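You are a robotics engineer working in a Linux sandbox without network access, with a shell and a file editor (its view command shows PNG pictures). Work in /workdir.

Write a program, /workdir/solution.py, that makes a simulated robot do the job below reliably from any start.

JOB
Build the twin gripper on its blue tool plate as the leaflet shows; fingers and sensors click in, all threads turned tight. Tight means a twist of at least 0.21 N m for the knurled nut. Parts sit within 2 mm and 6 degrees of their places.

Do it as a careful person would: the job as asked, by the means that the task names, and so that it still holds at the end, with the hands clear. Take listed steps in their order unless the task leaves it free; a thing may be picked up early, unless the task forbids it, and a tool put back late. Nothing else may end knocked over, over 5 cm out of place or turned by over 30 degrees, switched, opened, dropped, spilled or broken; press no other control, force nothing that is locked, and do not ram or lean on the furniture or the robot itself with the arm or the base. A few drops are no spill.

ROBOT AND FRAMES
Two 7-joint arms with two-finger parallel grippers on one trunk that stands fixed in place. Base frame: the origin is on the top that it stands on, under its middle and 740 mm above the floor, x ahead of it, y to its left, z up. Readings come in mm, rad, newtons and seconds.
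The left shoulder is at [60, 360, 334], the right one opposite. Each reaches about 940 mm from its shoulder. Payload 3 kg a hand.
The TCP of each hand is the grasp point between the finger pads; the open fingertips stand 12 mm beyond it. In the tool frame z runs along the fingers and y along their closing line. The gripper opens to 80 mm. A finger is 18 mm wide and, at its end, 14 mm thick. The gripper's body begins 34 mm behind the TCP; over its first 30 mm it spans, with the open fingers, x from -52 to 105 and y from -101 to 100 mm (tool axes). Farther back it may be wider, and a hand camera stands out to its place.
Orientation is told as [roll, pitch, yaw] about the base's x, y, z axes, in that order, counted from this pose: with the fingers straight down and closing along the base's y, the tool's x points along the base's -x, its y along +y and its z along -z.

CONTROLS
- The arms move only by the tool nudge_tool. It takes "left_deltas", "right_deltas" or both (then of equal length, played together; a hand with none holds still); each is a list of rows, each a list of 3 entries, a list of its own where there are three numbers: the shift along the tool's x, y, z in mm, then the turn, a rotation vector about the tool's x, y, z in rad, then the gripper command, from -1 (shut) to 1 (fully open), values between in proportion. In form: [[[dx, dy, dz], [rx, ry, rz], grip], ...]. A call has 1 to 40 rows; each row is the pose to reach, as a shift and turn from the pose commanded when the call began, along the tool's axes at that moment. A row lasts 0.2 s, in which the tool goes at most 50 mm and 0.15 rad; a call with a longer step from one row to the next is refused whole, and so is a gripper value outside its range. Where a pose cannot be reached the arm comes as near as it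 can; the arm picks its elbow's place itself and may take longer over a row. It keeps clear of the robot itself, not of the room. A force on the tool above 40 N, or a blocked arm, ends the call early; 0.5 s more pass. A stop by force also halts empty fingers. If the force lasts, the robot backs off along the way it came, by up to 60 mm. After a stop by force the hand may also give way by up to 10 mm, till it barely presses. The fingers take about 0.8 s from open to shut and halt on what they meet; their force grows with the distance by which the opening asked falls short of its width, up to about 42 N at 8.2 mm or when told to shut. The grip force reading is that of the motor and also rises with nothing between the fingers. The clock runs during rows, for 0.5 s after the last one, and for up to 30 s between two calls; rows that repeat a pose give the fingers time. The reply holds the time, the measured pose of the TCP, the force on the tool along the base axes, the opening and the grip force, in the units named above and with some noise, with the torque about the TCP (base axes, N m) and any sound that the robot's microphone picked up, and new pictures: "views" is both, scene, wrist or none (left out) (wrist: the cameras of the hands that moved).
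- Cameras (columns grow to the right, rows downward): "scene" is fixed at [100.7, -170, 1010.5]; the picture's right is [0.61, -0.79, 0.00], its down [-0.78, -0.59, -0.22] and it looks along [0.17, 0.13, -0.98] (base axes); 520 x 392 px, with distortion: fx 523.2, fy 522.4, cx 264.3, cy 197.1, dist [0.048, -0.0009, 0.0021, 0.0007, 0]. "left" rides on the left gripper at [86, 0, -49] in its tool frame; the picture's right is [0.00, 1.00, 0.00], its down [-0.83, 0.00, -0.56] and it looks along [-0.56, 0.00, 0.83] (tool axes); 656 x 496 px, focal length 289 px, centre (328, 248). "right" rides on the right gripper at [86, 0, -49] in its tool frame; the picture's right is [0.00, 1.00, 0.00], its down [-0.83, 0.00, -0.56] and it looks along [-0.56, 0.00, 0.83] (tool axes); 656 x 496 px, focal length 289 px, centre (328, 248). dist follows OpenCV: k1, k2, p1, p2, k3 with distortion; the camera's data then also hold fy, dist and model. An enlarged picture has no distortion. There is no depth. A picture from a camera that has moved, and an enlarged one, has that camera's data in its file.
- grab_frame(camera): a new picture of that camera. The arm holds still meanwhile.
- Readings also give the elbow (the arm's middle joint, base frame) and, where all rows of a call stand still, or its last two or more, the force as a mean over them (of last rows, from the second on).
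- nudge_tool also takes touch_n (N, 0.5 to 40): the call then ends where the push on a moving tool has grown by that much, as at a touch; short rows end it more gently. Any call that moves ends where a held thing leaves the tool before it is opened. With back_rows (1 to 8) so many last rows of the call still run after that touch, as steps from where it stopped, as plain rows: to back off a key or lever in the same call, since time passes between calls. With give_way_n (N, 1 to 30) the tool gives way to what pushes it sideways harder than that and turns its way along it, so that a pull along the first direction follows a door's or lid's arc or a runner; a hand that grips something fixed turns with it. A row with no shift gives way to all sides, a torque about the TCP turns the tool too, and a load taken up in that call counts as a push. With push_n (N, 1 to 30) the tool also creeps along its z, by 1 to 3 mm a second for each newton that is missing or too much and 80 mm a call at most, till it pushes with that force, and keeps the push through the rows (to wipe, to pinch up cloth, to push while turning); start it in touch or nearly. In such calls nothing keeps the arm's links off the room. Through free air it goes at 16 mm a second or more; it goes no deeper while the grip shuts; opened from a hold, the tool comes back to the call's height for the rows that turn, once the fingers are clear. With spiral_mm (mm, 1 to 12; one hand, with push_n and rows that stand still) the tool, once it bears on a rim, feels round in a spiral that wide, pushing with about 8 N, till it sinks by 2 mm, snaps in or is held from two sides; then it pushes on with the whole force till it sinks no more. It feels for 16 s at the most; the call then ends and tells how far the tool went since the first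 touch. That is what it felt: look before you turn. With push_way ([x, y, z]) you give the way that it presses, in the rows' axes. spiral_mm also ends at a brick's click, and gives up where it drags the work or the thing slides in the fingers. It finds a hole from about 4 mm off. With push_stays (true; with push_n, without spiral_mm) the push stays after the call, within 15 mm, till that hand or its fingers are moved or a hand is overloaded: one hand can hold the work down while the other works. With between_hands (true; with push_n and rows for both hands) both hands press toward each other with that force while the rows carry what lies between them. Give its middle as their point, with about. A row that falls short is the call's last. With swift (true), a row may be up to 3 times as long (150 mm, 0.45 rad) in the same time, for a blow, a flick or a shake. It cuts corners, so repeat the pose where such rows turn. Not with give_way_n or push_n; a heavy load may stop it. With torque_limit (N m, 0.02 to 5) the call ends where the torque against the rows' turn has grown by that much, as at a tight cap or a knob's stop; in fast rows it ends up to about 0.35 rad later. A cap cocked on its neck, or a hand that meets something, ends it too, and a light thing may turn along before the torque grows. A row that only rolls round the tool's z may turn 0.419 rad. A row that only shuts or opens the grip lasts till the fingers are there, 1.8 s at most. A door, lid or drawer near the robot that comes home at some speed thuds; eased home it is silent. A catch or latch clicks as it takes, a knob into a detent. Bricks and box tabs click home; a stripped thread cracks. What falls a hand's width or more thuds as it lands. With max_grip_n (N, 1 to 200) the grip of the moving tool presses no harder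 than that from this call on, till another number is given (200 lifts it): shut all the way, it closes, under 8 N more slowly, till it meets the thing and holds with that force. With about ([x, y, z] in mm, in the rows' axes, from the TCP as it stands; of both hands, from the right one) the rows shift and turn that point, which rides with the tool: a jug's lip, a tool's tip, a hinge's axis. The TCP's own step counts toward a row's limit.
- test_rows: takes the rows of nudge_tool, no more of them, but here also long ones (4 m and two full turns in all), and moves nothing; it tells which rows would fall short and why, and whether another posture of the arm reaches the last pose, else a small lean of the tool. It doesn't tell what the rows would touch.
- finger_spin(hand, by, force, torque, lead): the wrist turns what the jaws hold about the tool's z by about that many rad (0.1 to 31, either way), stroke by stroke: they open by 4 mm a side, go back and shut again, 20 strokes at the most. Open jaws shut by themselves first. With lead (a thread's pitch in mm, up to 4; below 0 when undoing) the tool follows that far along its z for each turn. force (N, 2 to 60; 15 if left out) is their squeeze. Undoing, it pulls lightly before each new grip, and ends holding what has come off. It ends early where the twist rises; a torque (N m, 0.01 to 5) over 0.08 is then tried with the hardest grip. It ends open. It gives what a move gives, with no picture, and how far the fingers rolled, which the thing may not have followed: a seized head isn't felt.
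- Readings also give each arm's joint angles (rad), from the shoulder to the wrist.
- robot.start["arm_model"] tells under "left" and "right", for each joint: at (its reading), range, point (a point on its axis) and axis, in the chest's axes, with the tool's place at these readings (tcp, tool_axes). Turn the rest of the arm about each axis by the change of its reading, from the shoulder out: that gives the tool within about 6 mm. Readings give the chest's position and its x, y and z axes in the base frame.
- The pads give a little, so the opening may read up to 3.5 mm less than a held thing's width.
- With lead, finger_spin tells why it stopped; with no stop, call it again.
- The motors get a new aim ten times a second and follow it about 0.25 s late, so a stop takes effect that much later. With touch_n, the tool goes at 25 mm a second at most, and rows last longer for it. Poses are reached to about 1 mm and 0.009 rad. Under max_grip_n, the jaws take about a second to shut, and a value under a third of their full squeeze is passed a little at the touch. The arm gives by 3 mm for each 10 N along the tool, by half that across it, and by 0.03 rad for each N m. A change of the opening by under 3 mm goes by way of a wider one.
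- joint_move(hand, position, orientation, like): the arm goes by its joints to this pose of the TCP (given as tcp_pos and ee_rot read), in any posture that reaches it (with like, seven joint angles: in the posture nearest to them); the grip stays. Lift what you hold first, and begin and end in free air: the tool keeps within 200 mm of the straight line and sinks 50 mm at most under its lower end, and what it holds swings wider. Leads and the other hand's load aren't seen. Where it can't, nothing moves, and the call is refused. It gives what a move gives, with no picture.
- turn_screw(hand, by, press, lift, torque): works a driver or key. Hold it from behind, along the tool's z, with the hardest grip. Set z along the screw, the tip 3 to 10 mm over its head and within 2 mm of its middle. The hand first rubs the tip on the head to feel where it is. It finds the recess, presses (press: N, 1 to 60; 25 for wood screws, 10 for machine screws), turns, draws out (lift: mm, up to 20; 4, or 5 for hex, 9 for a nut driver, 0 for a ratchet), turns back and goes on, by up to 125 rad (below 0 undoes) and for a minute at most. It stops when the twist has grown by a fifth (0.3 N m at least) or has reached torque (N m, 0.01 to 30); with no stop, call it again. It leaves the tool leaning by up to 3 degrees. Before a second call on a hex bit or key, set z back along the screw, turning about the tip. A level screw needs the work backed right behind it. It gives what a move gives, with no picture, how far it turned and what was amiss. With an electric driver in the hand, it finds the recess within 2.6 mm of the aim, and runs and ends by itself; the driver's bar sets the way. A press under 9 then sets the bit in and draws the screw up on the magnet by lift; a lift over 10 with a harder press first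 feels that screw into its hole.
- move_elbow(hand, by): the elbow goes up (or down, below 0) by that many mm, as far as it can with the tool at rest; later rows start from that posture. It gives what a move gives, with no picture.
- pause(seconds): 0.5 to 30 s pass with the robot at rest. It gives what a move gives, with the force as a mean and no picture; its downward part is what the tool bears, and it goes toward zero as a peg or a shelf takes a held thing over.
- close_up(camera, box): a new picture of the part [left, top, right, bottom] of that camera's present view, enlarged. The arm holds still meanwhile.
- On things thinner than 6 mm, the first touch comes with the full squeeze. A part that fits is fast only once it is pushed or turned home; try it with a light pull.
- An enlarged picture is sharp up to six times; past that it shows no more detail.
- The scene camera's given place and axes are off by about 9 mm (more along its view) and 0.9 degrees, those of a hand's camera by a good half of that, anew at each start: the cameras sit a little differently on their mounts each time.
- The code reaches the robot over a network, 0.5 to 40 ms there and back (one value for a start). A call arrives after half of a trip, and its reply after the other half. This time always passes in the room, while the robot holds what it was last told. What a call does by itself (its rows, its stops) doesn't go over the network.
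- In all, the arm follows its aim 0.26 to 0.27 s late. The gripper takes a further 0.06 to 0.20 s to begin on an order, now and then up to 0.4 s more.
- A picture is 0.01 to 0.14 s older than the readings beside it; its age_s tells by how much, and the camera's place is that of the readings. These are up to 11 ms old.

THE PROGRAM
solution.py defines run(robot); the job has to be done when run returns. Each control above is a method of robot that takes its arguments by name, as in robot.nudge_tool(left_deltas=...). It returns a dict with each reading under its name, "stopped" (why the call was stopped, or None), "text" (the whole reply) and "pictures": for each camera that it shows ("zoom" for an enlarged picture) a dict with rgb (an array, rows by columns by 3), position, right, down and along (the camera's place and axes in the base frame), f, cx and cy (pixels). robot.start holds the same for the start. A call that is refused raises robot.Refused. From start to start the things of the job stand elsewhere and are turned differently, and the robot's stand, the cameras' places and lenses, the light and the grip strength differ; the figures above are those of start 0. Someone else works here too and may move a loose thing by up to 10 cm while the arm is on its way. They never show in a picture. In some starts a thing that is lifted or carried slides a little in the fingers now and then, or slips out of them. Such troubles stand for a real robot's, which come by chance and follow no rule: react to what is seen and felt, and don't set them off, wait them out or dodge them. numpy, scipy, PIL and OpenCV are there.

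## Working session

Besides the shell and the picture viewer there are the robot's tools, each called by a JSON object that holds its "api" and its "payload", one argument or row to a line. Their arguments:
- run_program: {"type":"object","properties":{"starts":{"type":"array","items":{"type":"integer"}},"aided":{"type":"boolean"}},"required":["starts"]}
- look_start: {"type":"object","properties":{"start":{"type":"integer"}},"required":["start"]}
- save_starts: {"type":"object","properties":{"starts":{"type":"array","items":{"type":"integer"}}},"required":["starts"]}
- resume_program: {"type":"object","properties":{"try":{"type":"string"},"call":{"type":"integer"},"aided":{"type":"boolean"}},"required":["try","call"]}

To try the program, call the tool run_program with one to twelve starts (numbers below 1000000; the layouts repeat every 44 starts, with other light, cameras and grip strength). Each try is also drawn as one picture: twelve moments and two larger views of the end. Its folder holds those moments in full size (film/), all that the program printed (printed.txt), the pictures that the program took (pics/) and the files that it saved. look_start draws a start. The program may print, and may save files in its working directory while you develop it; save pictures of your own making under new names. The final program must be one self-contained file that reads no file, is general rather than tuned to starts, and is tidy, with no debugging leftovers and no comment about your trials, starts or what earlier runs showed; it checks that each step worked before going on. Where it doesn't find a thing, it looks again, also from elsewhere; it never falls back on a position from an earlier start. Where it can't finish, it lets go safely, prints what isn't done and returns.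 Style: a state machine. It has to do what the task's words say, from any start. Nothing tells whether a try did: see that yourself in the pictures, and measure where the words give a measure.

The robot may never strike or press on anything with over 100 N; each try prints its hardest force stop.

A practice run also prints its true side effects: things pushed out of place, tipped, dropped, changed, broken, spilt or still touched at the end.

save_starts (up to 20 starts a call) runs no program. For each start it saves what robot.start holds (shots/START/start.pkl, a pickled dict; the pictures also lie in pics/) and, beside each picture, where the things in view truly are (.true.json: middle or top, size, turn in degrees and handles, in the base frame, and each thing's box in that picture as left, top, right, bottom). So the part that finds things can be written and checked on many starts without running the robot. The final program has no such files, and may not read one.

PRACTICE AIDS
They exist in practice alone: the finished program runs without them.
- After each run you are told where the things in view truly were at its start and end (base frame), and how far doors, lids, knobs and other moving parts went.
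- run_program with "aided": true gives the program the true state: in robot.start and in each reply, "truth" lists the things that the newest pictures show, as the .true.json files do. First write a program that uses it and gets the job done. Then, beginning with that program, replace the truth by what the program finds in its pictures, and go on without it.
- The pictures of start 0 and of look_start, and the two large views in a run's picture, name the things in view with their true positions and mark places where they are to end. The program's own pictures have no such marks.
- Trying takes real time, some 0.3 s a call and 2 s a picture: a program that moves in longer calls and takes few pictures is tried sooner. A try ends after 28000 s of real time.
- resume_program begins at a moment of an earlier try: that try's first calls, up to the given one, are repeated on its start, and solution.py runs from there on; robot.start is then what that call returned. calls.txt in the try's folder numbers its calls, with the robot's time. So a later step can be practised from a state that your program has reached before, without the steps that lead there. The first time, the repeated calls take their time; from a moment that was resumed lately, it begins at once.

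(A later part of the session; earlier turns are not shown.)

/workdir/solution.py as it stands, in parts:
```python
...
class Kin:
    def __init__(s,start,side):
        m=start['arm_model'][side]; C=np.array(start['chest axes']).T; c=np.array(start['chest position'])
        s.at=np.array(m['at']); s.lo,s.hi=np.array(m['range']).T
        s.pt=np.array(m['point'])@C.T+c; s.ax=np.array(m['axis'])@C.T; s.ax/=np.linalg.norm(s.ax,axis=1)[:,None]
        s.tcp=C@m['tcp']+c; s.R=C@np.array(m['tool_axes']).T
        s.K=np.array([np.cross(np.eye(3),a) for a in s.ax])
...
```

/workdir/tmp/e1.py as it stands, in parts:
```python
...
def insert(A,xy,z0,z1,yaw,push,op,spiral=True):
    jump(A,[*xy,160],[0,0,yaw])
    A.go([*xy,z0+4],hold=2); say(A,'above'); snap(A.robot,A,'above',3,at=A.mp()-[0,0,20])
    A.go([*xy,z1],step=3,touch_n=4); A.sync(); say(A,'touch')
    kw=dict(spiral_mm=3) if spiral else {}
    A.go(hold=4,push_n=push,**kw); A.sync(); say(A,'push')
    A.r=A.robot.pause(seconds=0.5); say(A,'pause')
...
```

```bash
cd /workdir && ls runs && cut -c1-330 runs/012*/printed.txt
```

```text
002_start1
005_start0
006_start0
007_start0
008_start0
009_start0
010_start0
011_start0
012_start0
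shut     t=142.4 [259.9 120.3  19.4] [  0.    -0.23 -84.  ] F [0.4 0.8 0. ] M [0.02, 0.0, 0.02] w 26.8 41.9
above    t=149.0 [284.  -31.5  55. ] [-0.69  0.   39.82] F [ 0.9 -1.3  7.3] M [-0.25, -0.13, 0.01] w 26.8 42.0
STOP stopped in row 2 (left hand): the force on the tool changed by as much as was asked; the commanded pose now lies on the row's line, as far along as the tool got
touch    t=150.1 [283.9 -31.2  55.1] [-0.4   0.11 39.82] F [ 0.9 -0.9  1.4] M [-0.04, -0.02, 0.02] w 26.8 42.2 stopped in row 2 (left hand): the force on the tool changed by as much as was asked; the c
turn     t=151.4 [283.2 -30.9  51.3] [  0.     0.29 -29.22] F [-0.3  0.1 -0.1] M [-0.04, -0.07, 0.0] w 26.8 42.3
[('tool plate', [335.0, -78.0, 14.0], -84.0, 0, [0.0, 27.0]), ('centring bush', [352.0, -129.0, 13.0], -115.0, 0, [3.0, 22.0]), ('centring bush', [342.0, -25.0, 13.0], -158.0, 0, [3.0, 22.0]), ('gripper body', [321.0, -85.0, 33.0], 6.0, 90, [4.0, 62.0]), ('knurled nut', [284.0, -31.0, 40.0], 7.0, 1, [32.0, 48.0])]
shut     t=154.7 [283.7 -30.5  51.1] [ 0.    0.29 40.22] F [ 0.2  0.  -0.1] M [0.0, 0.0, 0.02] w 0.1 32.5
turn     t=156.1 [283.5 -30.8  44.3] [ -0.29   0.34 -29.22] F [ 0.2 -0.2  1.2] M [0.0, 0.02, -0.01] w 0.1 31.9
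shut     t=159.6 [283.5 -30.7  44.7] [ 0.    0.   40.17] F [ 0.6 -0.2 -0.3] M [-0.02, -0.02, 0.0] w 0.0 32.5
turn     t=161.0 [283.3 -30.2  39.5] [  0.34  -0.23 -28.71] F [-1.2  1.1  0.7] M [-0.03, -0.02, -0.01] w 0.0 32.6
shut     t=164.6 [283.8 -30.6  39.2] [ 0.11  0.23 40.  ] F [1.  0.  1.7] M [0.01, -0.03, 0.02] w 0.0 32.5
STOP stopped in row 2 (left hand): the force on the tool passed its limit at 40 N (the readings are from after the stop); the commanded pose is now the measured one
turn     t=165.6 [284.1 -30.8  40. ] [ 0.11  0.11 30.08] F [ 0.2 -0.7  1.1] M [0.05, -0.01, 0.02] w 0.0 0.1 stopped in row 2 (left hand): the force on the tool passed its limit at 40 N (the readings
[('tool plate', [334.0, -77.0, 14.0], -84.0, 0, [0.0, 27.0]), ('centring bush', [351.0, -127.0, 13.0], -115.0, 0, [3.0, 22.0]), ('centring bush', [341.0, -24.0, 13.0], -158.0, 0, [3.0, 22.0]), ('gripper body', [320.0, -86.0, 33.0], 9.0, 90, [4.0, 62.0]), ('knurled nut', [243.0, -38.0, 8.0], 175.0, 180, [0.0, 16.0])]
tight    t=166.8 [283.9 -30.5  39.5] [ 0.11  0.23 29.22] F [ 0.  -0.1  0.2] M [0.03, 0.0, 0.01] w 0.0 0.1
tight    t=168.0 [283.8 -30.6  39.5] [ 0.11  0.11 27.96] F [-0.1 -0.6  0.5] M [0.01, -0.01, -0.02] w 0.0 0.1
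tight    t=169.1 [283.8 -30.6  39.5] [ 0.06  0.11 26.59] F [0.5 0.  0.5] M [0.01, 0.03, 0.02] w 0.0 0.0
[('tool plate', [334.0, -77.0, 14.0], -84.0, 0, [0.0, 27.0]), ('centring bush', [351.0, -127.0, 13.0], -115.0, 0, [3.0, 22.0]), ('centring bush', [341.0, -24.0, 13.0], -158.0, 0, [3.0, 22.0]), ('gripper body', [320.0, -86.0, 33.0], 9.0, 90, [4.0, 62.0]), ('knurled nut', [243.0, -38.0, 8.0], 175.0, 180, [0.0, 16.0])]
tight    t=170.3 [283.9 -30.6  39.5] [ 0.11  0.11 25.61] F [-0.3  0.3  0.3] M [0.02, -0.01, 0.0] w 0.0 0.2
tight    t=171.4 [283.8 -30.6  39.9] [ 0.11  0.06 24.47] F [-0.3  0.5  0.1] M [-0.01, 0.01, -0.02] w 0.0 0.0
tight    t=172.6 [283.8 -30.6  39.8] [ 0.11  0.11 23.49] F [-1.1 -0.3 -0.8] M [-0.01, -0.02, -0.03] w 0.0 0.1
[('tool plate', [334.0, -77.0, 14.0], -84.0, 0, [0.0, 27.0]), ('centring bush', [351.0, -127.0, 13.0], -115.0, 0, [3.0, 22.0]), ('centring bush', [341.0, -24.0, 13.0], -158.0, 0, [3.0, 22.0]), ('gripper body', [320.0, -86.0, 33.0], 9.0, 90, [4.0, 62.0]), ('knurled nut', [243.0, -38.0, 8.0], 175.0, 180, [0.0, 16.0])]
tight    t=173.8 [284.5 -30.2  39.9] [ 0.11  0.11 22.18] F [-0.9  0.6 -0.9] M [0.0, 0.01, 0.01] w 0.0 0.0
tight    t=174.9 [284.5 -30.3  39.9] [ 0.11  0.11 21.03] F [0.3 0.7 0.3] M [0.0, 0.01, 0.0] w 0.0 0.1
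tight    t=176.1 [284.5 -30.2  39.8] [ 0.11  0.11 20.  ] F [-0.6 -0.5 -0.6] M [-0.01, 0.02, 0.01] w 0.0 0.1
[('tool plate', [334.0, -77.0, 14.0], -84.0, 0, [0.0, 27.0]), ('centring bush', [351.0, -127.0, 13.0], -115.0, 0, [3.0, 22.0]), ('centring bush', [341.0, -24.0, 13.0], -158.0, 0, [3.0, 22.0]), ('gripper body', [320.0, -86.0, 33.0], 9.0, 90, [4.0, 62.0]), ('knurled nut', [243.0, -38.0, 8.0], 175.0, 180, [0.0, 16.0])]
tight    t=177.3 [284.5 -30.3  39.5] [ 0.11  0.11 18.68] F [-1.2  0.8 -0.1] M [-0.01, -0.02, -0.02] w 0.0 0.0
tight    t=178.4 [284.5 -30.3  39.5] [ 0.06  0.11 17.71] F [0.3 0.4 1. ] M [0.0, 0.03, 0.0] w 0.0 0.0
tight    t=179.6 [284.5 -30.3  39.5] [ 0.11  0.11 16.39] F [ 0.8 -0.3  0.5] M [-0.02, 0.0, -0.04] w 0.0 0.1
[('tool plate', [334.0, -77.0, 14.0], -84.0, 0, [0.0, 27.0]), ('centring bush', [351.0, -127.0, 13.0], -115.0, 0, [3.0, 22.0]), ('centring bush', [341.0, -24.0, 13.0], -158.0, 0, [3.0, 22.0]), ('gripper body', [320.0, -86.0, 33.0], 9.0, 90, [4.0, 62.0]), ('knurled nut', [243.0, -38.0, 8.0], 175.0, 180, [0.0, 16.0])]
[('tool plate', [334.0, -77.0, 14.0], -84.0, 0, [0.0, 27.0]), ('centring bush', [351.0, -127.0, 13.0], -115.0, 0, [3.0, 22.0]), ('centring bush', [341.0, -24.0, 13.0], -158.0, 0, [3.0, 22.0]), ('gripper body', [321.0, -88.0, 33.0], 12.0, 90, [3.0, 62.0]), ('knurled nut', [243.0, -38.0, 8.0], 175.0, 180, [0.0, 16.0])]
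```

View /workdir/runs/012_start0/film.png

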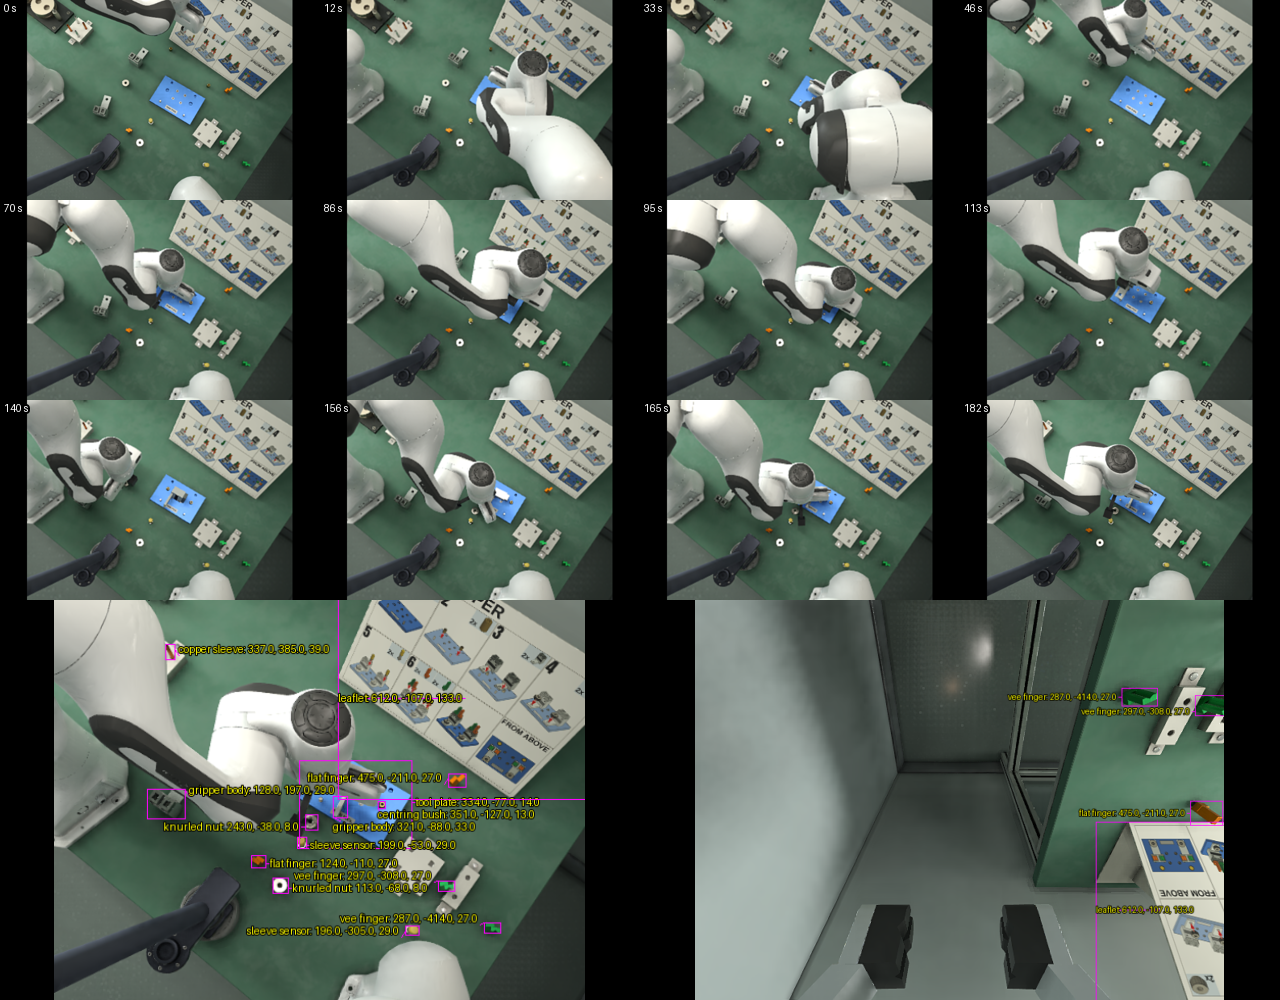

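```bash
cd /workdir && sed -n 58,80p runs/012_start0/calls.txt; ls runs/012_start0/film runs/012_start0/pics
```

```text
58 132.4 s nudge_tool
59 133.4 s pause
60 134.9 s nudge_tool
61 136.1 s nudge_tool
62 136.1 s grab_frame
63 138.9 s joint_move
64 140.1 s nudge_tool
65 141.2 s nudge_tool
66 142.4 s nudge_tool
67 143.7 s nudge_tool
68 147.6 s joint_move
69 149.0 s nudge_tool
70 150.1 s nudge_tool
71 151.4 s nudge_tool
72 151.5 s grab_frame
73 152.4 s nudge_tool
74 153.6 s nudge_tool
75 154.7 s nudge_tool
76 156.1 s nudge_tool
77 157.3 s nudge_tool
78 158.4 s nudge_tool
79 159.6 s nudge_tool
80 161.0 s nudge_tool
runs/012_start0/film:
00_0s.png
01_12s.png
02_33s.png
03_46s.png
04_70s.png
05_86s.png
06_95s.png
07_113s.png
08_140s.png
09_156s.png
10_165s.png
11_182s.png

runs/012_start0/pics:
076_left.json
076_left.png
088_left.json
088_left.png
103_left.json
103_left.png
107_left.json
107_left.png
111_left.json
111_left.png
116_left.json
116_left.png
120_left.json
120_left.png
123_left.json
123_left.png
```

```bash
cd /workdir
mkdir -p src && cat > src/a_head.py <<'EOF'
"""Builds the twin gripper on its tool plate.

The hand cameras survey the mat and are calibrated on the plate. A state machine then fetches
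one part after the other, fits it by sight and touch, and checks it before it goes on.
Lengths are in mm, angles in rad, and a pose is a 4 x 4 matrix in the base frame.
"""
import itertools
from dataclasses import dataclass, field

import cv2
import numpy as np
from scipy import ndimage
from scipy.spatial.transform import Rotation


# ---------------------------------------------------------------- poses

X, Y, Z = np.eye(3)
DOWN = np.diag([-1.0, 1.0, -1.0, 1.0])  # the tool with its fingers straight down


def shift(x=0.0, y=0.0, z=0.0):
    pose = np.eye(4)
    pose[:3, 3] = x, y, z
    return pose


def turn(vector):
    pose = np.eye(4)
    pose[:3, :3] = Rotation.from_rotvec(vector).as_matrix()
    return pose


def twist(six):
    """The pose made of a shift and a rotation vector."""
    return shift(*six[:3]) @ turn(six[3:])


def untwist(pose):
    return np.r_[pose[:3, 3], Rotation.from_matrix(pose[:3, :3]).as_rotvec()]


def inverse(pose):
    return np.linalg.inv(pose)


def carry(pose, points):
    """Points given in a frame, in the frame that holds its pose (or each of its poses)."""
    return np.asarray(points) @ np.swapaxes(pose[..., :3, :3], -1, -2) + pose[..., None, :3, 3]


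def unit(vectors):
    return vectors / np.maximum(np.linalg.norm(vectors, axis=-1, keepdims=True), 1e-9)


def distance(a, b):
    """How far two poses are apart, seen from above."""
    return float(np.linalg.norm(a[:2, 3] - b[:2, 3]))


def spread(low, high, step):
    """Evenly spaced values from low to high, at most a step apart."""
    return np.linspace(low, high, int(np.ceil(abs(high - low) / step)) + 1)


def circle(count):
    return np.arange(count) * 2 * np.pi / count


class Trouble(Exception):
    """A step did not go as planned."""
EOF
cat > src/d_space.py <<'EOF'


# ---------------------------------------------------------------- the robot's shape and its room

HAND = [Box((-21, -104, -111), (21, 104, -35)),     # palm
        Box((-53, -18, -82), (-21, 18, -45)),       # connector
        Box((78, -14, -82), (112, 14, -49)),        # camera
        Box((21, -10, -100), (85, 10, -68)),        # its bracket
        Box((-44, -44, -160), (44, 90, -108))]      # flange
HAND_POINTS = np.vstack([box.skin(13)[0] for box in HAND])
FINGERTIP = 12.5  # how far the fingers reach beyond the TCP
BALL = np.array([[0, 0, -1]] + [[np.cos(a) * r, np.sin(a) * r, z]
                                for r, z in ((1, 0), (0.7, -0.7)) for a in circle(8)])


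def finger_boxes(opening):
    layers = ((9, 0, 15, -5, FINGERTIP), (10, 7, 21, -12, -5), (10, 9, 26.5, -36, -12))
    return [Box((-half, side * (opening / 2 + inner), top), (half, side * (opening / 2 + outer), tip))
            for side in (-1, 1) for half, inner, outer, top, tip in layers]


def hand_points(opening):
    return np.vstack([box.skin(6)[0] for box in finger_boxes(opening)] + [HAND_POINTS])


class Relief:
    """The height of whatever stands at each place of the table."""
    CELL = 2.0
    CORNER = np.array([-340.0, -1100.0])
    SIZE = (600, 1100)
    MARGINS = (2, 4, 8, 14, 24)
    NOTHING, WALL = -100.0, 2000.0

    def __init__(self, heights=None):
        self.heights = np.full(self.SIZE, self.NOTHING, np.float32) if heights is None else heights.copy()
        self.widened = {}

    @classmethod
    def cells(cls, points):
        index = np.rint((points[..., :2] - cls.CORNER) / cls.CELL).astype(int)
        return np.clip(index[..., 0], 0, cls.SIZE[0] - 1), np.clip(index[..., 1], 0, cls.SIZE[1] - 1)

    @classmethod
    def places(cls):
        return np.indices(cls.SIZE) * cls.CELL + cls.CORNER[:, None, None]

    @classmethod
    def of_room(cls):
        """The fixtures round the robot: walls, the shelf behind the right arm, the camera mast."""
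        relief = cls()
        x, y = cls.places()
        relief.heights[np.hypot(x, y) < 54] = 42
        relief.heights[(abs(y) < 30) & (x > -30) & (x < 73)] = 102
        relief.heights[(abs(y) < 22) & (x < 24)] = cls.WALL
        relief.heights[(x > 700) | (x < -300) | (abs(y) > 980) | ((x < 0) & (y < -490))] = cls.WALL
        return relief

    def add(self, points):
        np.maximum.at(self.heights, self.cells(points), points[:, 2])
        self.widened = {}
        return self

    def height(self, points, margin):
        if margin not in self.widened:
            reach = int(np.ceil(margin / self.CELL))
            disc = np.hypot(*(np.indices((2 * reach + 1,) * 2) - reach)) <= reach + 0.3
            self.widened[margin] = cv2.dilate(self.heights, disc.astype(np.uint8))
        return self.widened[margin][self.cells(points)]

    def clearance(self, points, margins=MARGINS):
        """The room that each set of points has; zero or less where it touches something."""
        return np.max([np.minimum((points[..., 2] - self.height(points, margin)).min(-1), margin)
                       for margin in margins], axis=0)


class Kinematics:
    """Joint angles to poses and back, for many poses at once."""
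    SWIVELS = (0.0, 0.6, -0.6)  # the choices for the third joint, which sets the elbow's place
    RADII = np.array([72, 64, 62, 58, 58, 64, 64, 64, 60, 60, 60, 58, 52, 52, 56, 56, 56, 56, 50.0])
    TRUNK = 6  # so many of the balls above belong to the arm's foot and shoulder

    def __init__(self, start, side):
        model = start['arm_model'][side]
        chest = shift(*start['chest position'])
        chest[:3, :3] = np.array(start['chest axes']).T
        tool = shift(*model['tcp'])
        tool[:3, :3] = np.array(model['tool_axes']).T
        self.tool = chest @ tool
        self.zero = np.array(model['at'])
        self.low, self.high = np.array(model['range']).T
        self.points = carry(chest, model['point'])
        self.axes = unit(np.array(model['axis']) @ chest[:3, :3].T)
        self.sense = np.sign(self.axes[0, 2])
        self.shoulder = self.points[0]

    def forward(self, joints):
        """The tool's poses, and a point and the direction of each joint's axis."""
        frame = np.tile(np.eye(4), (len(joints), 1, 1))
        points, axes = [], []
        for point, axis, angle in zip(self.points, self.axes, (joints - self.zero).T):
            points.append(frame[:, :3, :3] @ point + frame[:, :3, 3])
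            axes.append(frame[:, :3, :3] @ axis)
            frame[:, :3, :3] = frame[:, :3, :3] @ Rotation.from_rotvec(angle[:, None] * axis).as_matrix()
            frame[:, :3, 3] = points[-1] - frame[:, :3, :3] @ point
        return frame @ self.tool, np.stack(points, 1), np.stack(axes, 1)

    def solve(self, poses, seeds):
        """Joint angles near the seeds that keep their swivel, and whether they reach the poses."""
        joints = np.array(seeds, float)
        miss = np.ones(len(joints))
        for _ in range(24):
            todo = np.flatnonzero(miss > 3e-4)
            if not len(todo):
                break
            tool, points, axes = self.forward(joints[todo])
            spin = Rotation.from_matrix(poses[todo, :3, :3] @ np.swapaxes(tool[:, :3, :3], 1, 2))
            error = np.hstack([(poses[todo, :3, 3] - tool[:, :3, 3]) / 300, spin.as_rotvec()])
            miss[todo] = np.linalg.norm(error, axis=1)
            slopes = np.concatenate([np.cross(axes, tool[:, None, :3, 3] - points) / 300, axes], 2)
            slopes[:, 2] = 0
            normal = np.swapaxes(slopes, 1, 2) @ slopes + 1e-3 * np.eye(6)
            step = (slopes @ np.linalg.solve(normal, error[..., None]))[..., 0]
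            step /= np.maximum(1, abs(step).max(1, keepdims=True) / 0.5)
            joints[todo] = np.clip(joints[todo] + step, self.low + 0.03, self.high - 0.03)
        return joints, miss < 2e-3

    def seeds(self, poses, swivel):
        """Rough joint angles for the poses, with the elbow up."""
        wrist = poses[:, :3, 3] - 210 * poses[:, :3, 2] - self.shoulder
        bearing = np.arctan2(wrist[:, 1], wrist[:, 0])
        yaw = np.arctan2(-poses[:, 1, 0] - poses[:, 0, 1], poses[:, 1, 1] - poses[:, 0, 0])
        outward = poses[:, 0, 2] * np.cos(bearing) + poses[:, 1, 2] * np.sin(bearing)
        middle = (self.low[6] + self.high[6]) / 2
        seeds = np.tile([0, 0, swivel, 2.3, 0, 0.85, 0], (len(poses), 1))
        seeds[:, 0] = self.sense * bearing - swivel
        seeds[:, 5] += np.maximum(np.arcsin(np.clip(outward, -1, 1)), -0.4)
        seeds[:, 6] = (self.sense * (bearing - yaw) - middle + np.pi) % (2 * np.pi) - np.pi + middle
        return seeds

    def slack(self, joints):
        """How far each posture is from a joint's end and from a stretched elbow or wrist."""
        ends = np.minimum(joints - self.low, self.high - joints)
        ends[:, 3] = np.minimum(2 * ends[:, 3], joints[:, 3] - 0.7)
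        return np.minimum(ends.min(1), joints[:, 5] + 0.1)

    def balls(self, joints):
        """The middles of balls that cover the arm, from its foot to its flange."""
        tool, points, axes = self.forward(joints)
        shoulder, top, elbow, wrist, head = (points[:, i] for i in (1, 2, 3, 4, 6))
        back = axes[:, 4] * np.sign(((elbow - wrist) * axes[:, 4]).sum(1, keepdims=True))
        return np.stack(
            [shoulder - drop * Z for drop in (310, 220, 130)]
            + [shoulder + side * 72 * axes[:, 1] for side in (-1, 1)]
            + [shoulder + share * (top - shoulder) for share in (0.25, 0.55, 0.85)]
            + [elbow + side * 52 * axes[:, 3] for side in (-1, 1)]
            + [wrist + length * back for length in (300, 210)]
            + [wrist + 110 * back + side * 60 * axes[:, 5] for side in (-1, 1)]
            + [wrist + side * 72 * axes[:, 5] for side in (-1, 1)]
            + [wrist, head, head + 60 * tool[:, :3, 2]], 1)


def gap_to_balls(points, radii, balls, ball_radii):
    """The least gap between each set of points (or balls) and its set of balls."""
    square = ((points ** 2).sum(-1)[..., None] + (balls ** 2).sum(-1)[..., None, :]
              - 2 * points @ np.swapaxes(balls, -1, -2))
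    return (np.sqrt(np.maximum(square, 0)) - np.reshape(radii, (-1, 1)) - ball_radii).min((-1, -2))
EOF
cat > src/e_arm.py <<'EOF'


# ---------------------------------------------------------------- one arm

class Arm:
    """Moves one arm and keeps its readings."""
    PARKED = (1.08, -0.05, 0.0, 2.05, 0.0, 1.04, -0.8)

    def __init__(self, robot, side):
        self.robot, self.side = robot, side
        self.kinematics = Kinematics(robot.start, side)
        self.other = None
        self.mount = np.eye(4)      # the hand camera's true pose in its reported one
        self.load = np.zeros((0, 3))  # points of what the fingers hold, in the tool frame
        self.read(robot.start)
        self.aim = self.pose
        self.opening = self.width

    def read(self, reply):
        self.pose = (shift(*reply[f'{self.side}_tcp_pos'])
                     @ turn(Rotation.from_euler('xyz', reply[f'{self.side}_ee_rot']).as_rotvec()) @ DOWN)
        self.joints = np.array(reply[f'{self.side}_joint angles'])
        self.force = np.array(reply[f'{self.side}_force'])
        self.moment = np.array(reply[f'{self.side}_moment'])
        self.width = reply[f'{self.side}_grip_width']
        self.squeeze = reply[f'{self.side}_grasp_force']
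        self.stopped = reply['stopped']
        self.text = reply['text']

    # -- planning

    def room(self, joints, relief, opening, load=None):
        """The clearance of each posture from the table, the things on it and the robot itself."""
        own, radii, trunk = self.kinematics, Kinematics.RADII, Kinematics.TRUNK
        tool, balls = own.forward(joints)[0], own.balls(joints)
        hand = carry(tool, hand_points(opening))
        links = (balls[:, trunk:, None] + radii[trunk:, None, None] * BALL).reshape(len(joints), -1, 3)
        others = self.other.kinematics.balls(self.other.joints[None])[0]
        others = np.vstack([others, carry(self.other.pose, [(30, y, -60) for y in (-60, 0, 60)])])
        other_radii = np.r_[radii, 85, 85, 85]
        coarse = hand[:, ::5]
        gaps = [relief.clearance(hand), relief.clearance(links, (8, 24)) - 3,
                10 * (hand[..., 2].min(1) - 1.0), hand[:, -len(HAND_POINTS):, 2].min(1) - 2,
                gap_to_balls(coarse, 0, others, other_radii) - 12,
                gap_to_balls(coarse, 0, balls[:, :trunk], radii[:trunk]) - 12,
                gap_to_balls(balls[:, trunk:], radii[trunk:], others, other_radii) - 12]
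        if load is not None and len(load):
            gaps.append(relief.clearance(carry(tool, load)))
        return np.min(gaps, axis=0)

    def postures(self, poses, relief, opening, rise=0.0):
        """For each pose its best posture, that posture after a rise, and their merit (-inf: none)."""
        poses = np.asarray(poses)
        best = np.zeros((2, len(poses), 7))
        merit = np.full(len(poses), -np.inf)
        for swivel in Kinematics.SWIVELS:
            todo = np.flatnonzero(merit < 0.8)
            low, reached = self.kinematics.solve(poses[todo], self.kinematics.seeds(poses[todo], swivel))
            todo, low = todo[reached], low[reached]
            high, reached = self.kinematics.solve(shift(z=rise) @ poses[todo], low)
            slack = np.minimum(self.kinematics.slack(low), self.kinematics.slack(high))
            usable = reached & (slack > 0.1)
            if not usable.any():
                continue
            todo, low, high, slack = todo[usable], low[usable], high[usable], slack[usable]
            room = self.room(low, relief, opening)
            if rise:
                room = np.minimum(room, self.room(high, relief, opening))
            value = np.sqrt(np.clip(room / 20, 0, 1) * np.clip(slack / 0.45, 0, 1)) - 0.1 * abs(swivel)
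            better = (room >= 2) & (value > merit[todo])
            merit[todo[better]] = value[better]
            best[:, todo[better]] = low[better], high[better]
        return best[0], best[1], merit

    def path_room(self, postures, relief):
        steps = [a + (b - a) * spread(0, 1, 0.04 / max(abs(b - a).max(), 0.04))[:, None]
                 for a, b in zip(postures, postures[1:])]
        return self.room(np.vstack(steps), relief, self.width, self.load)

    def routes(self, goal):
        """Ways to a posture, as lists of postures: straight on, then ever higher and nearer in."""
        ends = np.array([self.joints, goal])
        poses = self.kinematics.forward(ends)[0]
        yield [goal]
        for height in (140, 190, 250, 330, 420):
            raised = poses.copy()
            raised[:, 2, 3] = np.maximum(raised[:, 2, 3], height)
            tops, reached = self.kinematics.solve(raised, ends)
            stops = [top for top, end, ok in zip(tops, ends, reached) if ok and abs(top - end).max() > 0.02]
            yield stops + [goal]
            for radius in (400, 520):
                middle = (tops[0] + tops[1]) / 2
                pose = self.kinematics.forward(middle[None])[0]
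                outward = unit(pose[0, :2, 3] - self.kinematics.shoulder[:2])
                pose[0, :3, 3] = *(self.kinematics.shoulder[:2] + radius * outward), height
                via, ok = self.kinematics.solve(pose, middle[None])
                if ok[0]:
                    yield [via[0], goal]
                    if len(stops) == 2:
                        yield [stops[0], via[0], stops[1], goal]

    # -- moving

    def travel(self, goal, relief):
        """Goes to a posture by the first route that leaves enough room."""
        best, best_room = None, 1.5
        for route in self.routes(goal):
            room = self.path_room([self.joints] + route, relief)
            if room.min() >= min(18, room[0], room[-1]) - 0.5 and room.min() > 0:
                best = route
                break
            if room[2:].min(initial=room[-1]) > best_room:
                best, best_room = route, room[2:].min(initial=room[-1])
        if best is None:
            raise Trouble(f'no free way for the {self.side} arm')
        for joints in best:
            self.jump(joints)

    def jump(self, joints):
        pose = self.kinematics.forward(joints[None])[0][0]
        angles = Rotation.from_matrix((pose @ DOWN)[:3, :3]).as_euler('xyz')
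        try:
            self.read(self.robot.joint_move(hand=self.side, position=pose[:3, 3].tolist(),
                                            orientation=angles.tolist(), like=joints.tolist()))
        except self.robot.Refused as refusal:
            raise Trouble(f'the {self.side} arm refused to move: {refusal}') from refusal
        self.aim = self.pose if self.stopped else pose
        if self.stopped:
            raise Trouble(self.stopped)

    def park(self, relief):
        parked = np.array(self.PARKED) * [-1, 1, 1, 1, 1, 1, 1]
        if abs(self.joints - parked)[[1, 3, 5]].max() > 0.1 or abs(self.joints - parked)[[0, 2]].sum() > 0.5:
            self.travel(parked, relief)

    def move(self, goal=None, opening=None, step=40.0, roll=0.14, rest=0, **options):
        """Moves the tool in a straight line; tells whether it went all the way."""
        goal = self.aim if goal is None else goal
        self.opening = self.opening if opening is None else float(np.clip(opening, 0, 80))
        way = untwist(inverse(self.aim) @ goal)
        count = int(np.ceil(max(np.linalg.norm(way[:3]) / step, np.linalg.norm(way[3:]) / roll, 1e-6)))
        count = min(count, 40 - rest)
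        shares = [(i + 1) / count for i in range(count)] + [1.0] * rest
        rows = [[(way[:3] * share).tolist(), (way[3:] * share).tolist(), self.opening / 40 - 1]
                for share in shares]
        self.read(self.robot.nudge_tool(**{f'{self.side}_deltas': rows}, **options))
        short = 'out of reach' in self.text
        if self.stopped and "row's line" in self.stopped and np.linalg.norm(way[:3]) > 0.1:
            gone = untwist(inverse(self.aim) @ self.pose)[:3]
            self.aim = self.aim @ twist(way * (gone @ way[:3]) / (way[:3] @ way[:3]))
        elif self.stopped or short or 'push_n' in options:
            self.aim = self.pose
        else:
            self.aim = goal
        return not self.stopped and not short

    def rise(self, height, **options):
        return self.move(shift(z=height) @ self.aim, **options)

    def pause(self):
        self.read(self.robot.pause(seconds=0.5))

    # -- looking

    def camera(self, tool):
        return tool @ CAMERA @ self.mount

    def look(self, at=None, zoom=1.0):
        """A picture from the hand's camera, enlarged round a point if one is given."""
        if at is None:
            picture = self.robot.grab_frame(camera=self.side)['pictures'][self.side]
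        else:
            seen = carry(inverse(self.camera(self.pose)), [at])[0]
            half = PICTURE / 2 / zoom
            middle = np.clip(PICTURE / 2 + FOCAL * seen[:2] / seen[2], half, PICTURE - half)
            box = np.r_[middle - half, middle + half].round().astype(int).tolist()
            picture = self.robot.close_up(camera=self.side, box=box)['pictures']['zoom']
        return View(picture, self)
EOF
cat > src/b_shapes.py <<'EOF'


# ---------------------------------------------------------------- shapes

class Box:
    def __init__(self, a, b, paint=None):
        self.low, self.high = np.minimum(a, b).astype(float), np.maximum(a, b).astype(float)
        self.paint = paint

    def skin(self, step):
        """Points on the faces, and their normals."""
        points, normals = [], []
        for axis, (level, sign) in itertools.product(range(3), ((self.low, -1), (self.high, 1))):
            lines = [spread(low, high, step) for low, high in zip(self.low, self.high)]
            lines[axis] = level[axis:axis + 1]
            face = np.stack(np.meshgrid(*lines), -1).reshape(-1, 3)
            points.append(face)
            normals.append(np.tile(sign * np.eye(3)[axis], (len(face), 1)))
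        return np.vstack(points), np.vstack(normals)
EOF
cat > src/c_vision.py <<'EOF'


# ---------------------------------------------------------------- pictures

PICTURE = np.array([656.0, 496.0])
FOCAL = 289.0
CAMERA = shift(86, 0, -49) @ turn(-0.595 * Y) @ turn(np.pi / 2 * Z)  # in the tool frame


class View:
    def __init__(self, picture, arm):
        self.picture = picture
EOF
cat > dev_record.py <<'EOF'


# ---------------------------------------------------------------- development only
import pickle, time, traceback
np.set_printoptions(suppress=True, precision=2, linewidth=200)


class Recorder:
    def __init__(self, robot):
        self.robot, self.start, self.Refused, self.log = robot, robot.start, robot.Refused, []
        self.last = dict(robot.start)
        self.log.append(('start', {}, self.pack(robot.start), ''))
        self.tag = ''

    def pack(self, reply):
        out = dict(reply)
        out['pictures'] = {k: {**p, 'rgb': cv2.imencode('.png', p['rgb'])[1].tobytes()} for k, p in (reply.get('pictures') or {}).items()}
        return out

    def __getattr__(self, name):
        def call(**kw):
            try:
                reply = getattr(self.robot, name)(**kw)
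            except self.Refused as x:
                self.log.append((name, kw, str(x), self.tag))
                raise
            self.log.append((name, kw, self.pack(reply), self.tag))
            self.last.update(reply)
            return reply
        return call

    def save(self):
        pickle.dump(self.log, open('log.pkl', 'wb'))
EOF
cat > build.py <<'EOF'
import sys,glob
# usage: build.py [extra files...]  -> solution.py
s=''.join(open(f).read() for f in sorted(glob.glob('/workdir/src/*.py'))+sys.argv[1:])
open('/workdir/solution.py','w').write(s); compile(s,'solution.py','exec'); print(len(s.split('\n')),'lines')
EOF
cat > tmp/d1.py <<'EOF'
def sight(target, yaw, tilt, dist):
    return shift(*target) @ turn(yaw*Z) @ DOWN @ turn((0.595-tilt)*Y) @ CAMERA @ shift(-86,0,0)*0 if False else None
def view_pose(target, yaw, tilt, dist):
    R = turn(yaw*Z) @ DOWN @ turn((0.595-tilt)*Y)
    cam = R @ CAMERA
    return shift(*(np.array(target) - cam[:3,2]*dist - cam[:3,3])) @ R
def run(robot):
    robot = Recorder(robot)
    try: main(robot)
    except Exception: traceback.print_exc()
    robot.save()
def main(robot):
    L, R = Arm(robot,'left'), Arm(robot,'right'); L.other, R.other = R, L
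    rel = Relief.of_room(); x,y = Relief.places()
    rel.heights = np.maximum(rel.heights, np.where(x>40, np.clip((x-470)*1.73,125,270), -100)).astype('f4')
    for A in (L,R): A.move(opening=0)
    def goto(A, poses, rel):
        q,_,m = A.postures(poses, rel, A.width)
        cost = m - 0.12*abs(q-A.joints).max(1)
        for i in np.argsort(-cost)[:3]:
            if not np.isfinite(cost[i]): break
            try: A.travel(q[i], rel); return True
            except Trouble as t: print('trouble', t)
        return False
    robot.tag='survey'
    for A,pts in ((L,[(450,20),(450,230),(450,440),(250,330),(220,160),(170,20)]),(R,[(220,-170),(450,-190),(450,-400),(270,-360),(430,-620),(220,-600)])):
        A.other.park(rel)
        for p in pts:
            t=time.time()
            ok = goto(A,[view_pose((*p,0),a,0,360) for a in circle(12)], rel)
            if ok: A.look()
            print(A.side,p,ok,A.joints,round(time.time()-t,1))
    T={}
    for c in robot.log:
        if isinstance(c[2],dict):
            for t in c[2].get('truth') or []: T[t['name'],tuple(t['centre'])]=t
    plate=[t for t in T.values() if t['name']=='tool plate'][0]['centre']
    robot.tag='calib'
    for A in (R,L):
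        A.other.park(rel)
        for a0 in circle(4):
            ok = goto(A,[view_pose(plate,a0+da,tilt,d) for da in (-.3,0,.3) for tilt,d in ((.6,290),(.45,270))], rel)
            if ok: A.look(plate,2)
            print(A.side,a0,ok,A.joints)
    L.park(rel)
EOF
python build.py dev_record.py tmp/d1.py && cat > tmp/t0.py <<'EOF'
import sys,pickle; sys.path.insert(0,'/workdir')
from solution import *
class Fake:
    Refused=Exception
    def __init__(s): s.start=pickle.load(open('/workdir/shots/0/start.pkl','rb'))
f=Fake(); L,R=Arm(f,'left'),Arm(f,'right'); L.other,R.other=R,L
print(CAMERA)
p=f.start['pictures']['left']; print(L.camera(L.pose),p['position'],p['right'],p['down'],p['along'])
for A in (L,R): print(A.kinematics.forward((np.array(A.PARKED)*[-1,1,1,1,1,1,1])[None])[0][0])
print(view_pose((450,20,0),0,0,360)@CAMERA)
rel = Relief.of_room(); x,y = Relief.places()
rel.heights = np.maximum(rel.heights, np.where(x>40, np.clip((x-470)*1.73,125,270), -100)).astype('f4')
for A,pts in ((L,[(450,20),(450,230),(450,440),(250,330),(220,160),(170,20)]),(R,[(220,-170),(450,-190),(450,-400),(270,-360),(430,-620),(220,-600)])):
    A.other.joints=np.array(A.PARKED)*[-1,1,1,1,1,1,1]; A.other.pose=A.other.kinematics.forward(A.other.joints[None])[0][0]
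    for p in pts:
        t=time.time(); q,_,m=A.postures([view_pose((*p,0),a,0,360) for a in circle(12)],rel,0); print(p,m,round(time.time()-t,2))
EOF
python tmp/t0.py
```

```text
525 lines
[[  0.    -0.83  -0.56  86.  ]
 [  1.     0.     0.     0.  ]
 [  0.    -0.56   0.83 -49.  ]
 [  0.     0.     0.     1.  ]]
[[ -0.     0.83   0.56 393.9 ]
 [  1.     0.     0.    72.23]
 [ -0.     0.56  -0.83 285.8 ]
 [  0.     0.     0.     1.  ]] [394.2  72.3 285.8] [-0.  1.  0.] [ 0.83 -0.    0.56] [ 0.56  0.   -0.83]
[[ -0.96  -0.28   0.05 322.92]
 [ -0.27   0.96   0.09 852.84]
 [ -0.07   0.07  -0.99 371.82]
 [  0.     0.     0.     1.  ]]
[[  -0.96    0.28    0.05  323.63]
 [   0.27    0.96   -0.09 -852.53]
 [  -0.07   -0.07   -0.99  371.85]
 [   0.      0.      0.      1.  ]]
[[ -0.   1.  -0. 450.]
 [  1.   0.   0.  20.]
 [ -0.   0.  -1. 360.]
 [  0.   0.   0.   1.]]
(450, 20) [1.   1.   1.   1.   -inf 0.79 1.   1.   1.   1.   1.   1.  ] 0.12
(450, 230) [1.   1.   1.   1.   0.81 -inf 0.52 0.94 1.   1.   1.   1.  ] 0.05
(450, 440) [1.   1.   1.   1.   1.   0.78 -inf -inf 0.85 1.   1.   1.  ] 0.05
(250, 330) [1.   1.   0.82 -inf -inf -inf -inf -inf -inf 0.72 1.   1.  ] 0.05
(220, 160) [1.   0.98 0.31 -inf -inf -inf -inf 0.74 1.   1.   1.   1.  ] 0.05
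(170, 20) [1.   1.   0.61 -inf -inf -inf -inf -inf -inf -inf 1.   1.  ] 0.06
(220, -170) [0.94 0.94 0.94 0.94 0.94 0.67 -inf -inf -inf -inf 0.18 0.94] 0.06
(450, -190) [1.   1.   1.   1.   1.   0.94 -inf -inf 0.88 1.   1.   1.  ] 0.05
(450, -400) [1.   1.   1.   1.   0.74 -inf -inf 0.62 1.   1.   1.   1.  ] 0.05
(270, -360) [0.94 0.94 0.92 -inf -inf -inf -inf -inf -inf 0.53 1.   1.  ] 0.05
(430, -620) [1.   1.   1.   1.   0.87 0.51 0.96 1.   0.94 1.   1.   1.  ] 0.04
(220, -600) [1.   1.   -inf -inf -inf -inf -inf -inf 0.44 1.   1.   1.  ] 0.05
```

```bash
cd /workdir && sed -i 's/PARKED = .*/PARKED = (1.05, -0.3, 0.0, 2.3, 0.0, 1.14, -0.8)/' src/e_arm.py && python build.py dev_record.py tmp/d1.py && python tmp/t0.py | sed -n 9,12p
```

```text
525 lines
[[ -0.97  -0.25   0.   287.16]
 [ -0.25   0.97   0.   756.75]
 [ -0.     0.    -1.   368.51]
 [  0.     0.     0.     1.  ]]
```

{"api": "run_program", "payload": {
  "starts": [0,19,30],
  "aided": true
}}

```text
start 0: the program ran to its end; ended at 70 s after 47 calls; force stops 0; side effects: none; picture: runs/013_start0/film.png
truly, at the start (base frame, mm): tool plate middle [330.0, -79.0, 14.0], turned -84.0 degrees; centring bush middle [449.0, -141.0, 10.0], turned -103.0 degrees; gripper body middle [140.0, 127.0, 29.0], turned 112.0 degrees; centring bush middle [481.0, 68.0, 10.0], turned -164.0 degrees; gripper body middle [379.0, 146.0, 29.0], turned 93.0 degrees; knurled nut middle [113.0, -68.0, 8.0], turned -145.0 degrees; vee finger middle [297.0, -308.0, 27.0], turned -135.0 degrees; flat finger middle [475.0, -211.0, 27.0], turned 79.0 degrees; sleeve sensor middle [199.0, -53.0, 29.0], turned 160.0 degrees; knurled nut middle [259.0, 119.0, 8.0], turned -48.0 degrees; vee finger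 middle [287.0, -414.0, 27.0], turned -153.0 degrees; flat finger middle [124.0, -11.0, 27.0], turned 6.0 degrees; sleeve sensor middle [196.0, -305.0, 29.0], turned 109.0 degrees; leaflet middle [612.0, -107.0, 133.0], turned -90.0 degrees; copper sleeve middle [337.0, 385.0, 39.0], turned 90.0 degrees; aluminium sleeve middle [293.0, 385.0, 39.0], turned 90.0 degrees
truly, at the end (base frame, mm): tool plate middle [330.0, -79.0, 14.0], turned -84.0 degrees; centring bush middle [449.0, -141.0, 10.0], turned -103.0 degrees; gripper body middle [140.0, 127.0, 29.0], turned 112.0 degrees; centring bush middle [481.0, 68.0, 10.0], turned -164.0 degrees; gripper body middle [379.0, 146.0, 29.0], turned 93.0 degrees; knurled nut middle [113.0, -68.0, 8.0], turned -145.0 degrees; vee finger middle [297.0, -308.0, 27.0], turned -135.0 degrees; flat finger middle [475.0, -211.0, 27.0], turned 79.0 degrees; sleeve sensor middle [199.0, -53.0, 29.0], turned 160.0 degrees; knurled nut middle [259.0, 119.0, 8.0], turned -48.0 degrees; vee finger middle [287.0, -414.0, 27.0], turned -153.0 degrees; flat finger middle [124.0, -11.0, 27.0], turned 6.0 degrees; sleeve sensor middle [196.0, -305.0, 29.0], turned 109.0 degrees
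left (450, 20) True [0.43 0.2  0.04 1.97 0.5  1.35 0.8 ] 3.6
left (450, 230) True [ 0.22  0.04 -0.12  2.16  0.34  1.45  0.49] 3.4
left (450, 440) True [-0.27  0.11 -0.03  2.06  0.13  1.56  0.19] 3.0
left (250, 330) True [ 0.08 -0.51  0.01  2.71  0.05  1.53  0.07] 3.4
left (220, 160) True [ 0.55 -0.42  0.02  2.64  0.31  1.44  0.44] 2.6
left (170, 20) True [ 0.93 -0.24 -0.01  2.49  0.48  1.3   0.69] 2.7
right (220, -170) True [-0.09 -0.52  0.61  2.64  0.49  1.56  0.21] 3.4
right (450, -190) True [0.1  0.06 0.08 2.14 0.37 1.43 0.56] 2.9
right (450, -400) True [-0.11  0.07 -0.12  2.11  0.18  1.53  0.24] 2.7
right (270, -360) True [-0.21 -0.49 -0.02  2.69  0.16  1.51  0.25] 3.3
right (430, -620) True [-0.82  0.12 -0.02  2.06  0.39  1.44  0.58] 3.6
right (220, -600) True [-1.15 -0.25 -0.03  2.48  0.21  1.47  0.31] 4.1
right 0.0 True [ 0.26 -0.34  0.61  2.74  0.36  0.84  0.27]
right 1.5707963267948966 True [ 0.24 -0.34  0.57  2.75  0.15  0.81 -0.61]
right 3.141592653589793 True [ 0.73 -0.21  0.01  2.72 -0.22  0.57 -1.92]
right 4.71238898038469 True [ 1.33 -0.07 -0.46  2.51 -0.04  0.7  -3.5 ]
left 0.0 True [1.02 0.07 0.02 2.34 0.13 0.84 0.66]
left 1.5707963267948966 True [ 0.43  0.19  0.59  2.3  -0.13  0.55 -3.29]
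left 3.141592653589793 True [ 0.89  0.24  0.04  2.1  -0.01  0.8  -2.51]
left 4.71238898038469 True [ 0.92 -0.04 -0.02  2.49  0.    0.69 -0.98]

start 19: the program ran to its end; ended at 3 s after 2 calls; force stops 0; side effects: none; picture: runs/013_start19/film.png
truly, at the start (base frame, mm): tool plate middle [363.0, -502.0, 14.0], turned 87.0 degrees; centring bush middle [229.0, -322.0, 10.0], turned 100.0 degrees; gripper body middle [450.0, -81.0, 29.0], turned 121.0 degrees; centring bush middle [378.0, -202.0, 10.0], turned 99.0 degrees; gripper body middle [398.0, -284.0, 29.0], turned 21.0 degrees; knurled nut middle [431.0, -368.0, 8.0], turned -43.0 degrees; vee finger middle [100.0, -680.0, 27.0], turned 58.0 degrees; flat finger middle [173.0, -485.0, 27.0], turned 21.0 degrees; sleeve sensor middle [455.0, -528.0, 29.0], turned 3.0 degrees; knurled nut middle [319.0, -249.0, 8.0], turned 170.0 degrees; vee finger middle [206.0, -529.0, 27.0], turned -78.0 degrees; flat finger middle [266.0, -318.0, 27.0], turned 103.0 degrees; sleeve sensor middle [254.0, -448.0, 29.0], turned 140.0 degrees; leaflet middle [624.0, 230.0, 133.0], turned -90.0 degrees; copper sleeve middle [337.0, -15.0, 39.0], turned 90.0 degrees; aluminium sleeve middle [337.0, 25.0, 39.0], turned 90.0 degrees
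truly, at the end (base frame, mm): tool plate middle [363.0, -502.0, 14.0], turned 87.0 degrees; centring bush middle [229.0, -322.0, 10.0], turned 100.0 degrees; gripper body middle [450.0, -81.0, 29.0], turned 121.0 degrees; centring bush middle [378.0, -202.0, 10.0], turned 99.0 degrees; gripper body middle [398.0, -284.0, 29.0], turned 21.0 degrees; knurled nut middle [431.0, -368.0, 8.0], turned -43.0 degrees; vee finger middle [100.0, -680.0, 27.0], turned 58.0 degrees; flat finger middle [173.0, -485.0, 27.0], turned 21.0 degrees; sleeve sensor middle [455.0, -528.0, 29.0], turned 3.0 degrees; knurled nut middle [319.0, -249.0, 8.0], turned 170.0 degrees; vee finger middle [206.0, -529.0, 27.0], turned -78.0 degrees; flat finger middle [266.0, -318.0, 27.0], turned 103.0 degrees; sleeve sensor middle [254.0, -448.0, 29.0], turned 140.0 degrees; leaflet middle [624.0, 230.0, 133.0], turned -90.0 degrees; copper sleeve middle [337.0, -15.0, 39.0], turned 90.0 degrees; aluminium sleeve middle [337.0, 25.0, 39.0], turned 90.0 degrees
Traceback (most recent call last):
  File "solution.py", line 488, in run
    try: main(robot)
         ~~~~^^^^^^^
  File "solution.py", line 506, in main
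    A.other.park(rel)
    ~~~~~~~~~~~~^^^^^
  File "solution.py", line 402, in park
    self.travel(parked, relief)
    ~~~~~~~~~~~^^^^^^^^^^^^^^^^
  File "solution.py", line 383, in travel
    raise Trouble(f'no free way for the {self.side} arm')
<run_path>.Trouble: no free way for the right arm

start 30: the program ran to its end; ended at 74 s after 45 calls; force stops 0; side effects: none; picture: runs/013_start30/film.png
truly, at the start (base frame, mm): tool plate middle [211.0, -41.0, 14.0], turned 123.0 degrees; centring bush middle [281.0, 177.0, 10.0], turned -153.0 degrees; gripper body middle [218.0, 163.0, 29.0], turned -5.0 degrees; centring bush middle [346.0, -14.0, 10.0], turned -170.0 degrees; gripper body middle [403.0, 36.0, 29.0], turned -12.0 degrees; knurled nut middle [376.0, -78.0, 8.0], turned 9.0 degrees; vee finger middle [82.0, -231.0, 27.0], turned 6.0 degrees; flat finger middle [124.0, -225.0, 27.0], turned -139.0 degrees; sleeve sensor middle [156.0, -265.0, 8.0], turned 135.0 degrees; knurled nut middle [398.0, -178.0, 8.0], turned -135.0 degrees; vee finger middle [346.0, -214.0, 27.0], turned -167.0 degrees; flat finger middle [184.0, -361.0, 8.0], turned 88.0 degrees; sleeve sensor middle [381.0, -128.0, 29.0], turned -24.0 degrees; leaflet middle [574.0, -60.0, 133.0], turned -90.0 degrees
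truly, at the end (base frame, mm): tool plate middle [211.0, -41.0, 14.0], turned 123.0 degrees; centring bush middle [281.0, 177.0, 10.0], turned -153.0 degrees; gripper body middle [218.0, 163.0, 29.0], turned -5.0 degrees; centring bush middle [346.0, -14.0, 10.0], turned -170.0 degrees; gripper body middle [403.0, 36.0, 29.0], turned -12.0 degrees; knurled nut middle [376.0, -78.0, 8.0], turned 9.0 degrees; vee finger middle [82.0, -231.0, 27.0], turned 6.0 degrees; flat finger middle [124.0, -225.0, 27.0], turned -139.0 degrees; sleeve sensor middle [156.0, -265.0, 8.0], turned 135.0 degrees; knurled nut middle [398.0, -178.0, 8.0], turned -135.0 degrees; vee finger middle [346.0, -214.0, 27.0], turned -167.0 degrees; flat finger middle [184.0, -361.0, 8.0], turned 88.0 degrees; sleeve sensor middle [381.0, -128.0, 29.0], turned -24.0 degrees
left (450, 20) True [0.41 0.2  0.07 1.97 0.49 1.34 0.8 ] 3.8
left (450, 230) True [ 0.2   0.04 -0.1   2.16  0.34  1.45  0.49] 2.9
left (450, 440) True [-0.23  0.11 -0.07  2.06  0.13  1.56  0.18] 2.6
left (250, 330) True [ 0.09 -0.51 -0.    2.71  0.05  1.53  0.07] 3.3
left (220, 160) True [ 0.56 -0.42  0.02  2.65  0.31  1.44  0.44] 2.7
left (170, 20) True [ 0.93 -0.24 -0.01  2.5   0.48  1.3   0.7 ] 2.4
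right (220, -170) True [-0.09 -0.53  0.61  2.64  0.49  1.56  0.21] 3.8
right (450, -190) True [0.07 0.06 0.11 2.14 0.37 1.43 0.56] 2.7
right (450, -400) True [-0.14  0.07 -0.09  2.11  0.17  1.53  0.24] 3.2
right (270, -360) True [-0.21 -0.49 -0.01  2.69  0.16  1.51  0.25] 3.0
right (430, -620) True [-0.72  0.12 -0.12  2.06  0.4   1.44  0.58] 3.6
right (220, -600) True [-1.14 -0.25 -0.04  2.48  0.21  1.47  0.31] 4.3
trouble no free way for the right arm
trouble no free way for the right arm
trouble no free way for the right arm
right 0.0 False [-1.14 -0.25 -0.04  2.48  0.21  1.47  0.31]
trouble no free way for the right arm
trouble no free way for the right arm
trouble no free way for the right arm
right 1.5707963267948966 False [-1.14 -0.25 -0.04  2.48  0.21  1.47  0.31]
right 3.141592653589793 True [ 0.94 -0.26  0.01  2.72  0.01  0.68 -2.2 ]
right 4.71238898038469 True [ 1.65 -0.33 -0.58  2.82 -0.33  0.47 -3.05]
left 0.0 True [ 1.81 -0.18 -0.57  2.63  0.02  0.75  0.93]
left 1.5707963267948966 True [ 1.22  0.06  0.01  2.35 -0.01  0.73 -3.19]
left 3.141592653589793 True [ 1.13 -0.01 -0.05  2.44  0.01  0.71 -2.36]
left 4.71238898038469 True [ 1.06 -0.33  0.02  2.79  0.01  0.67 -0.8 ]
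```

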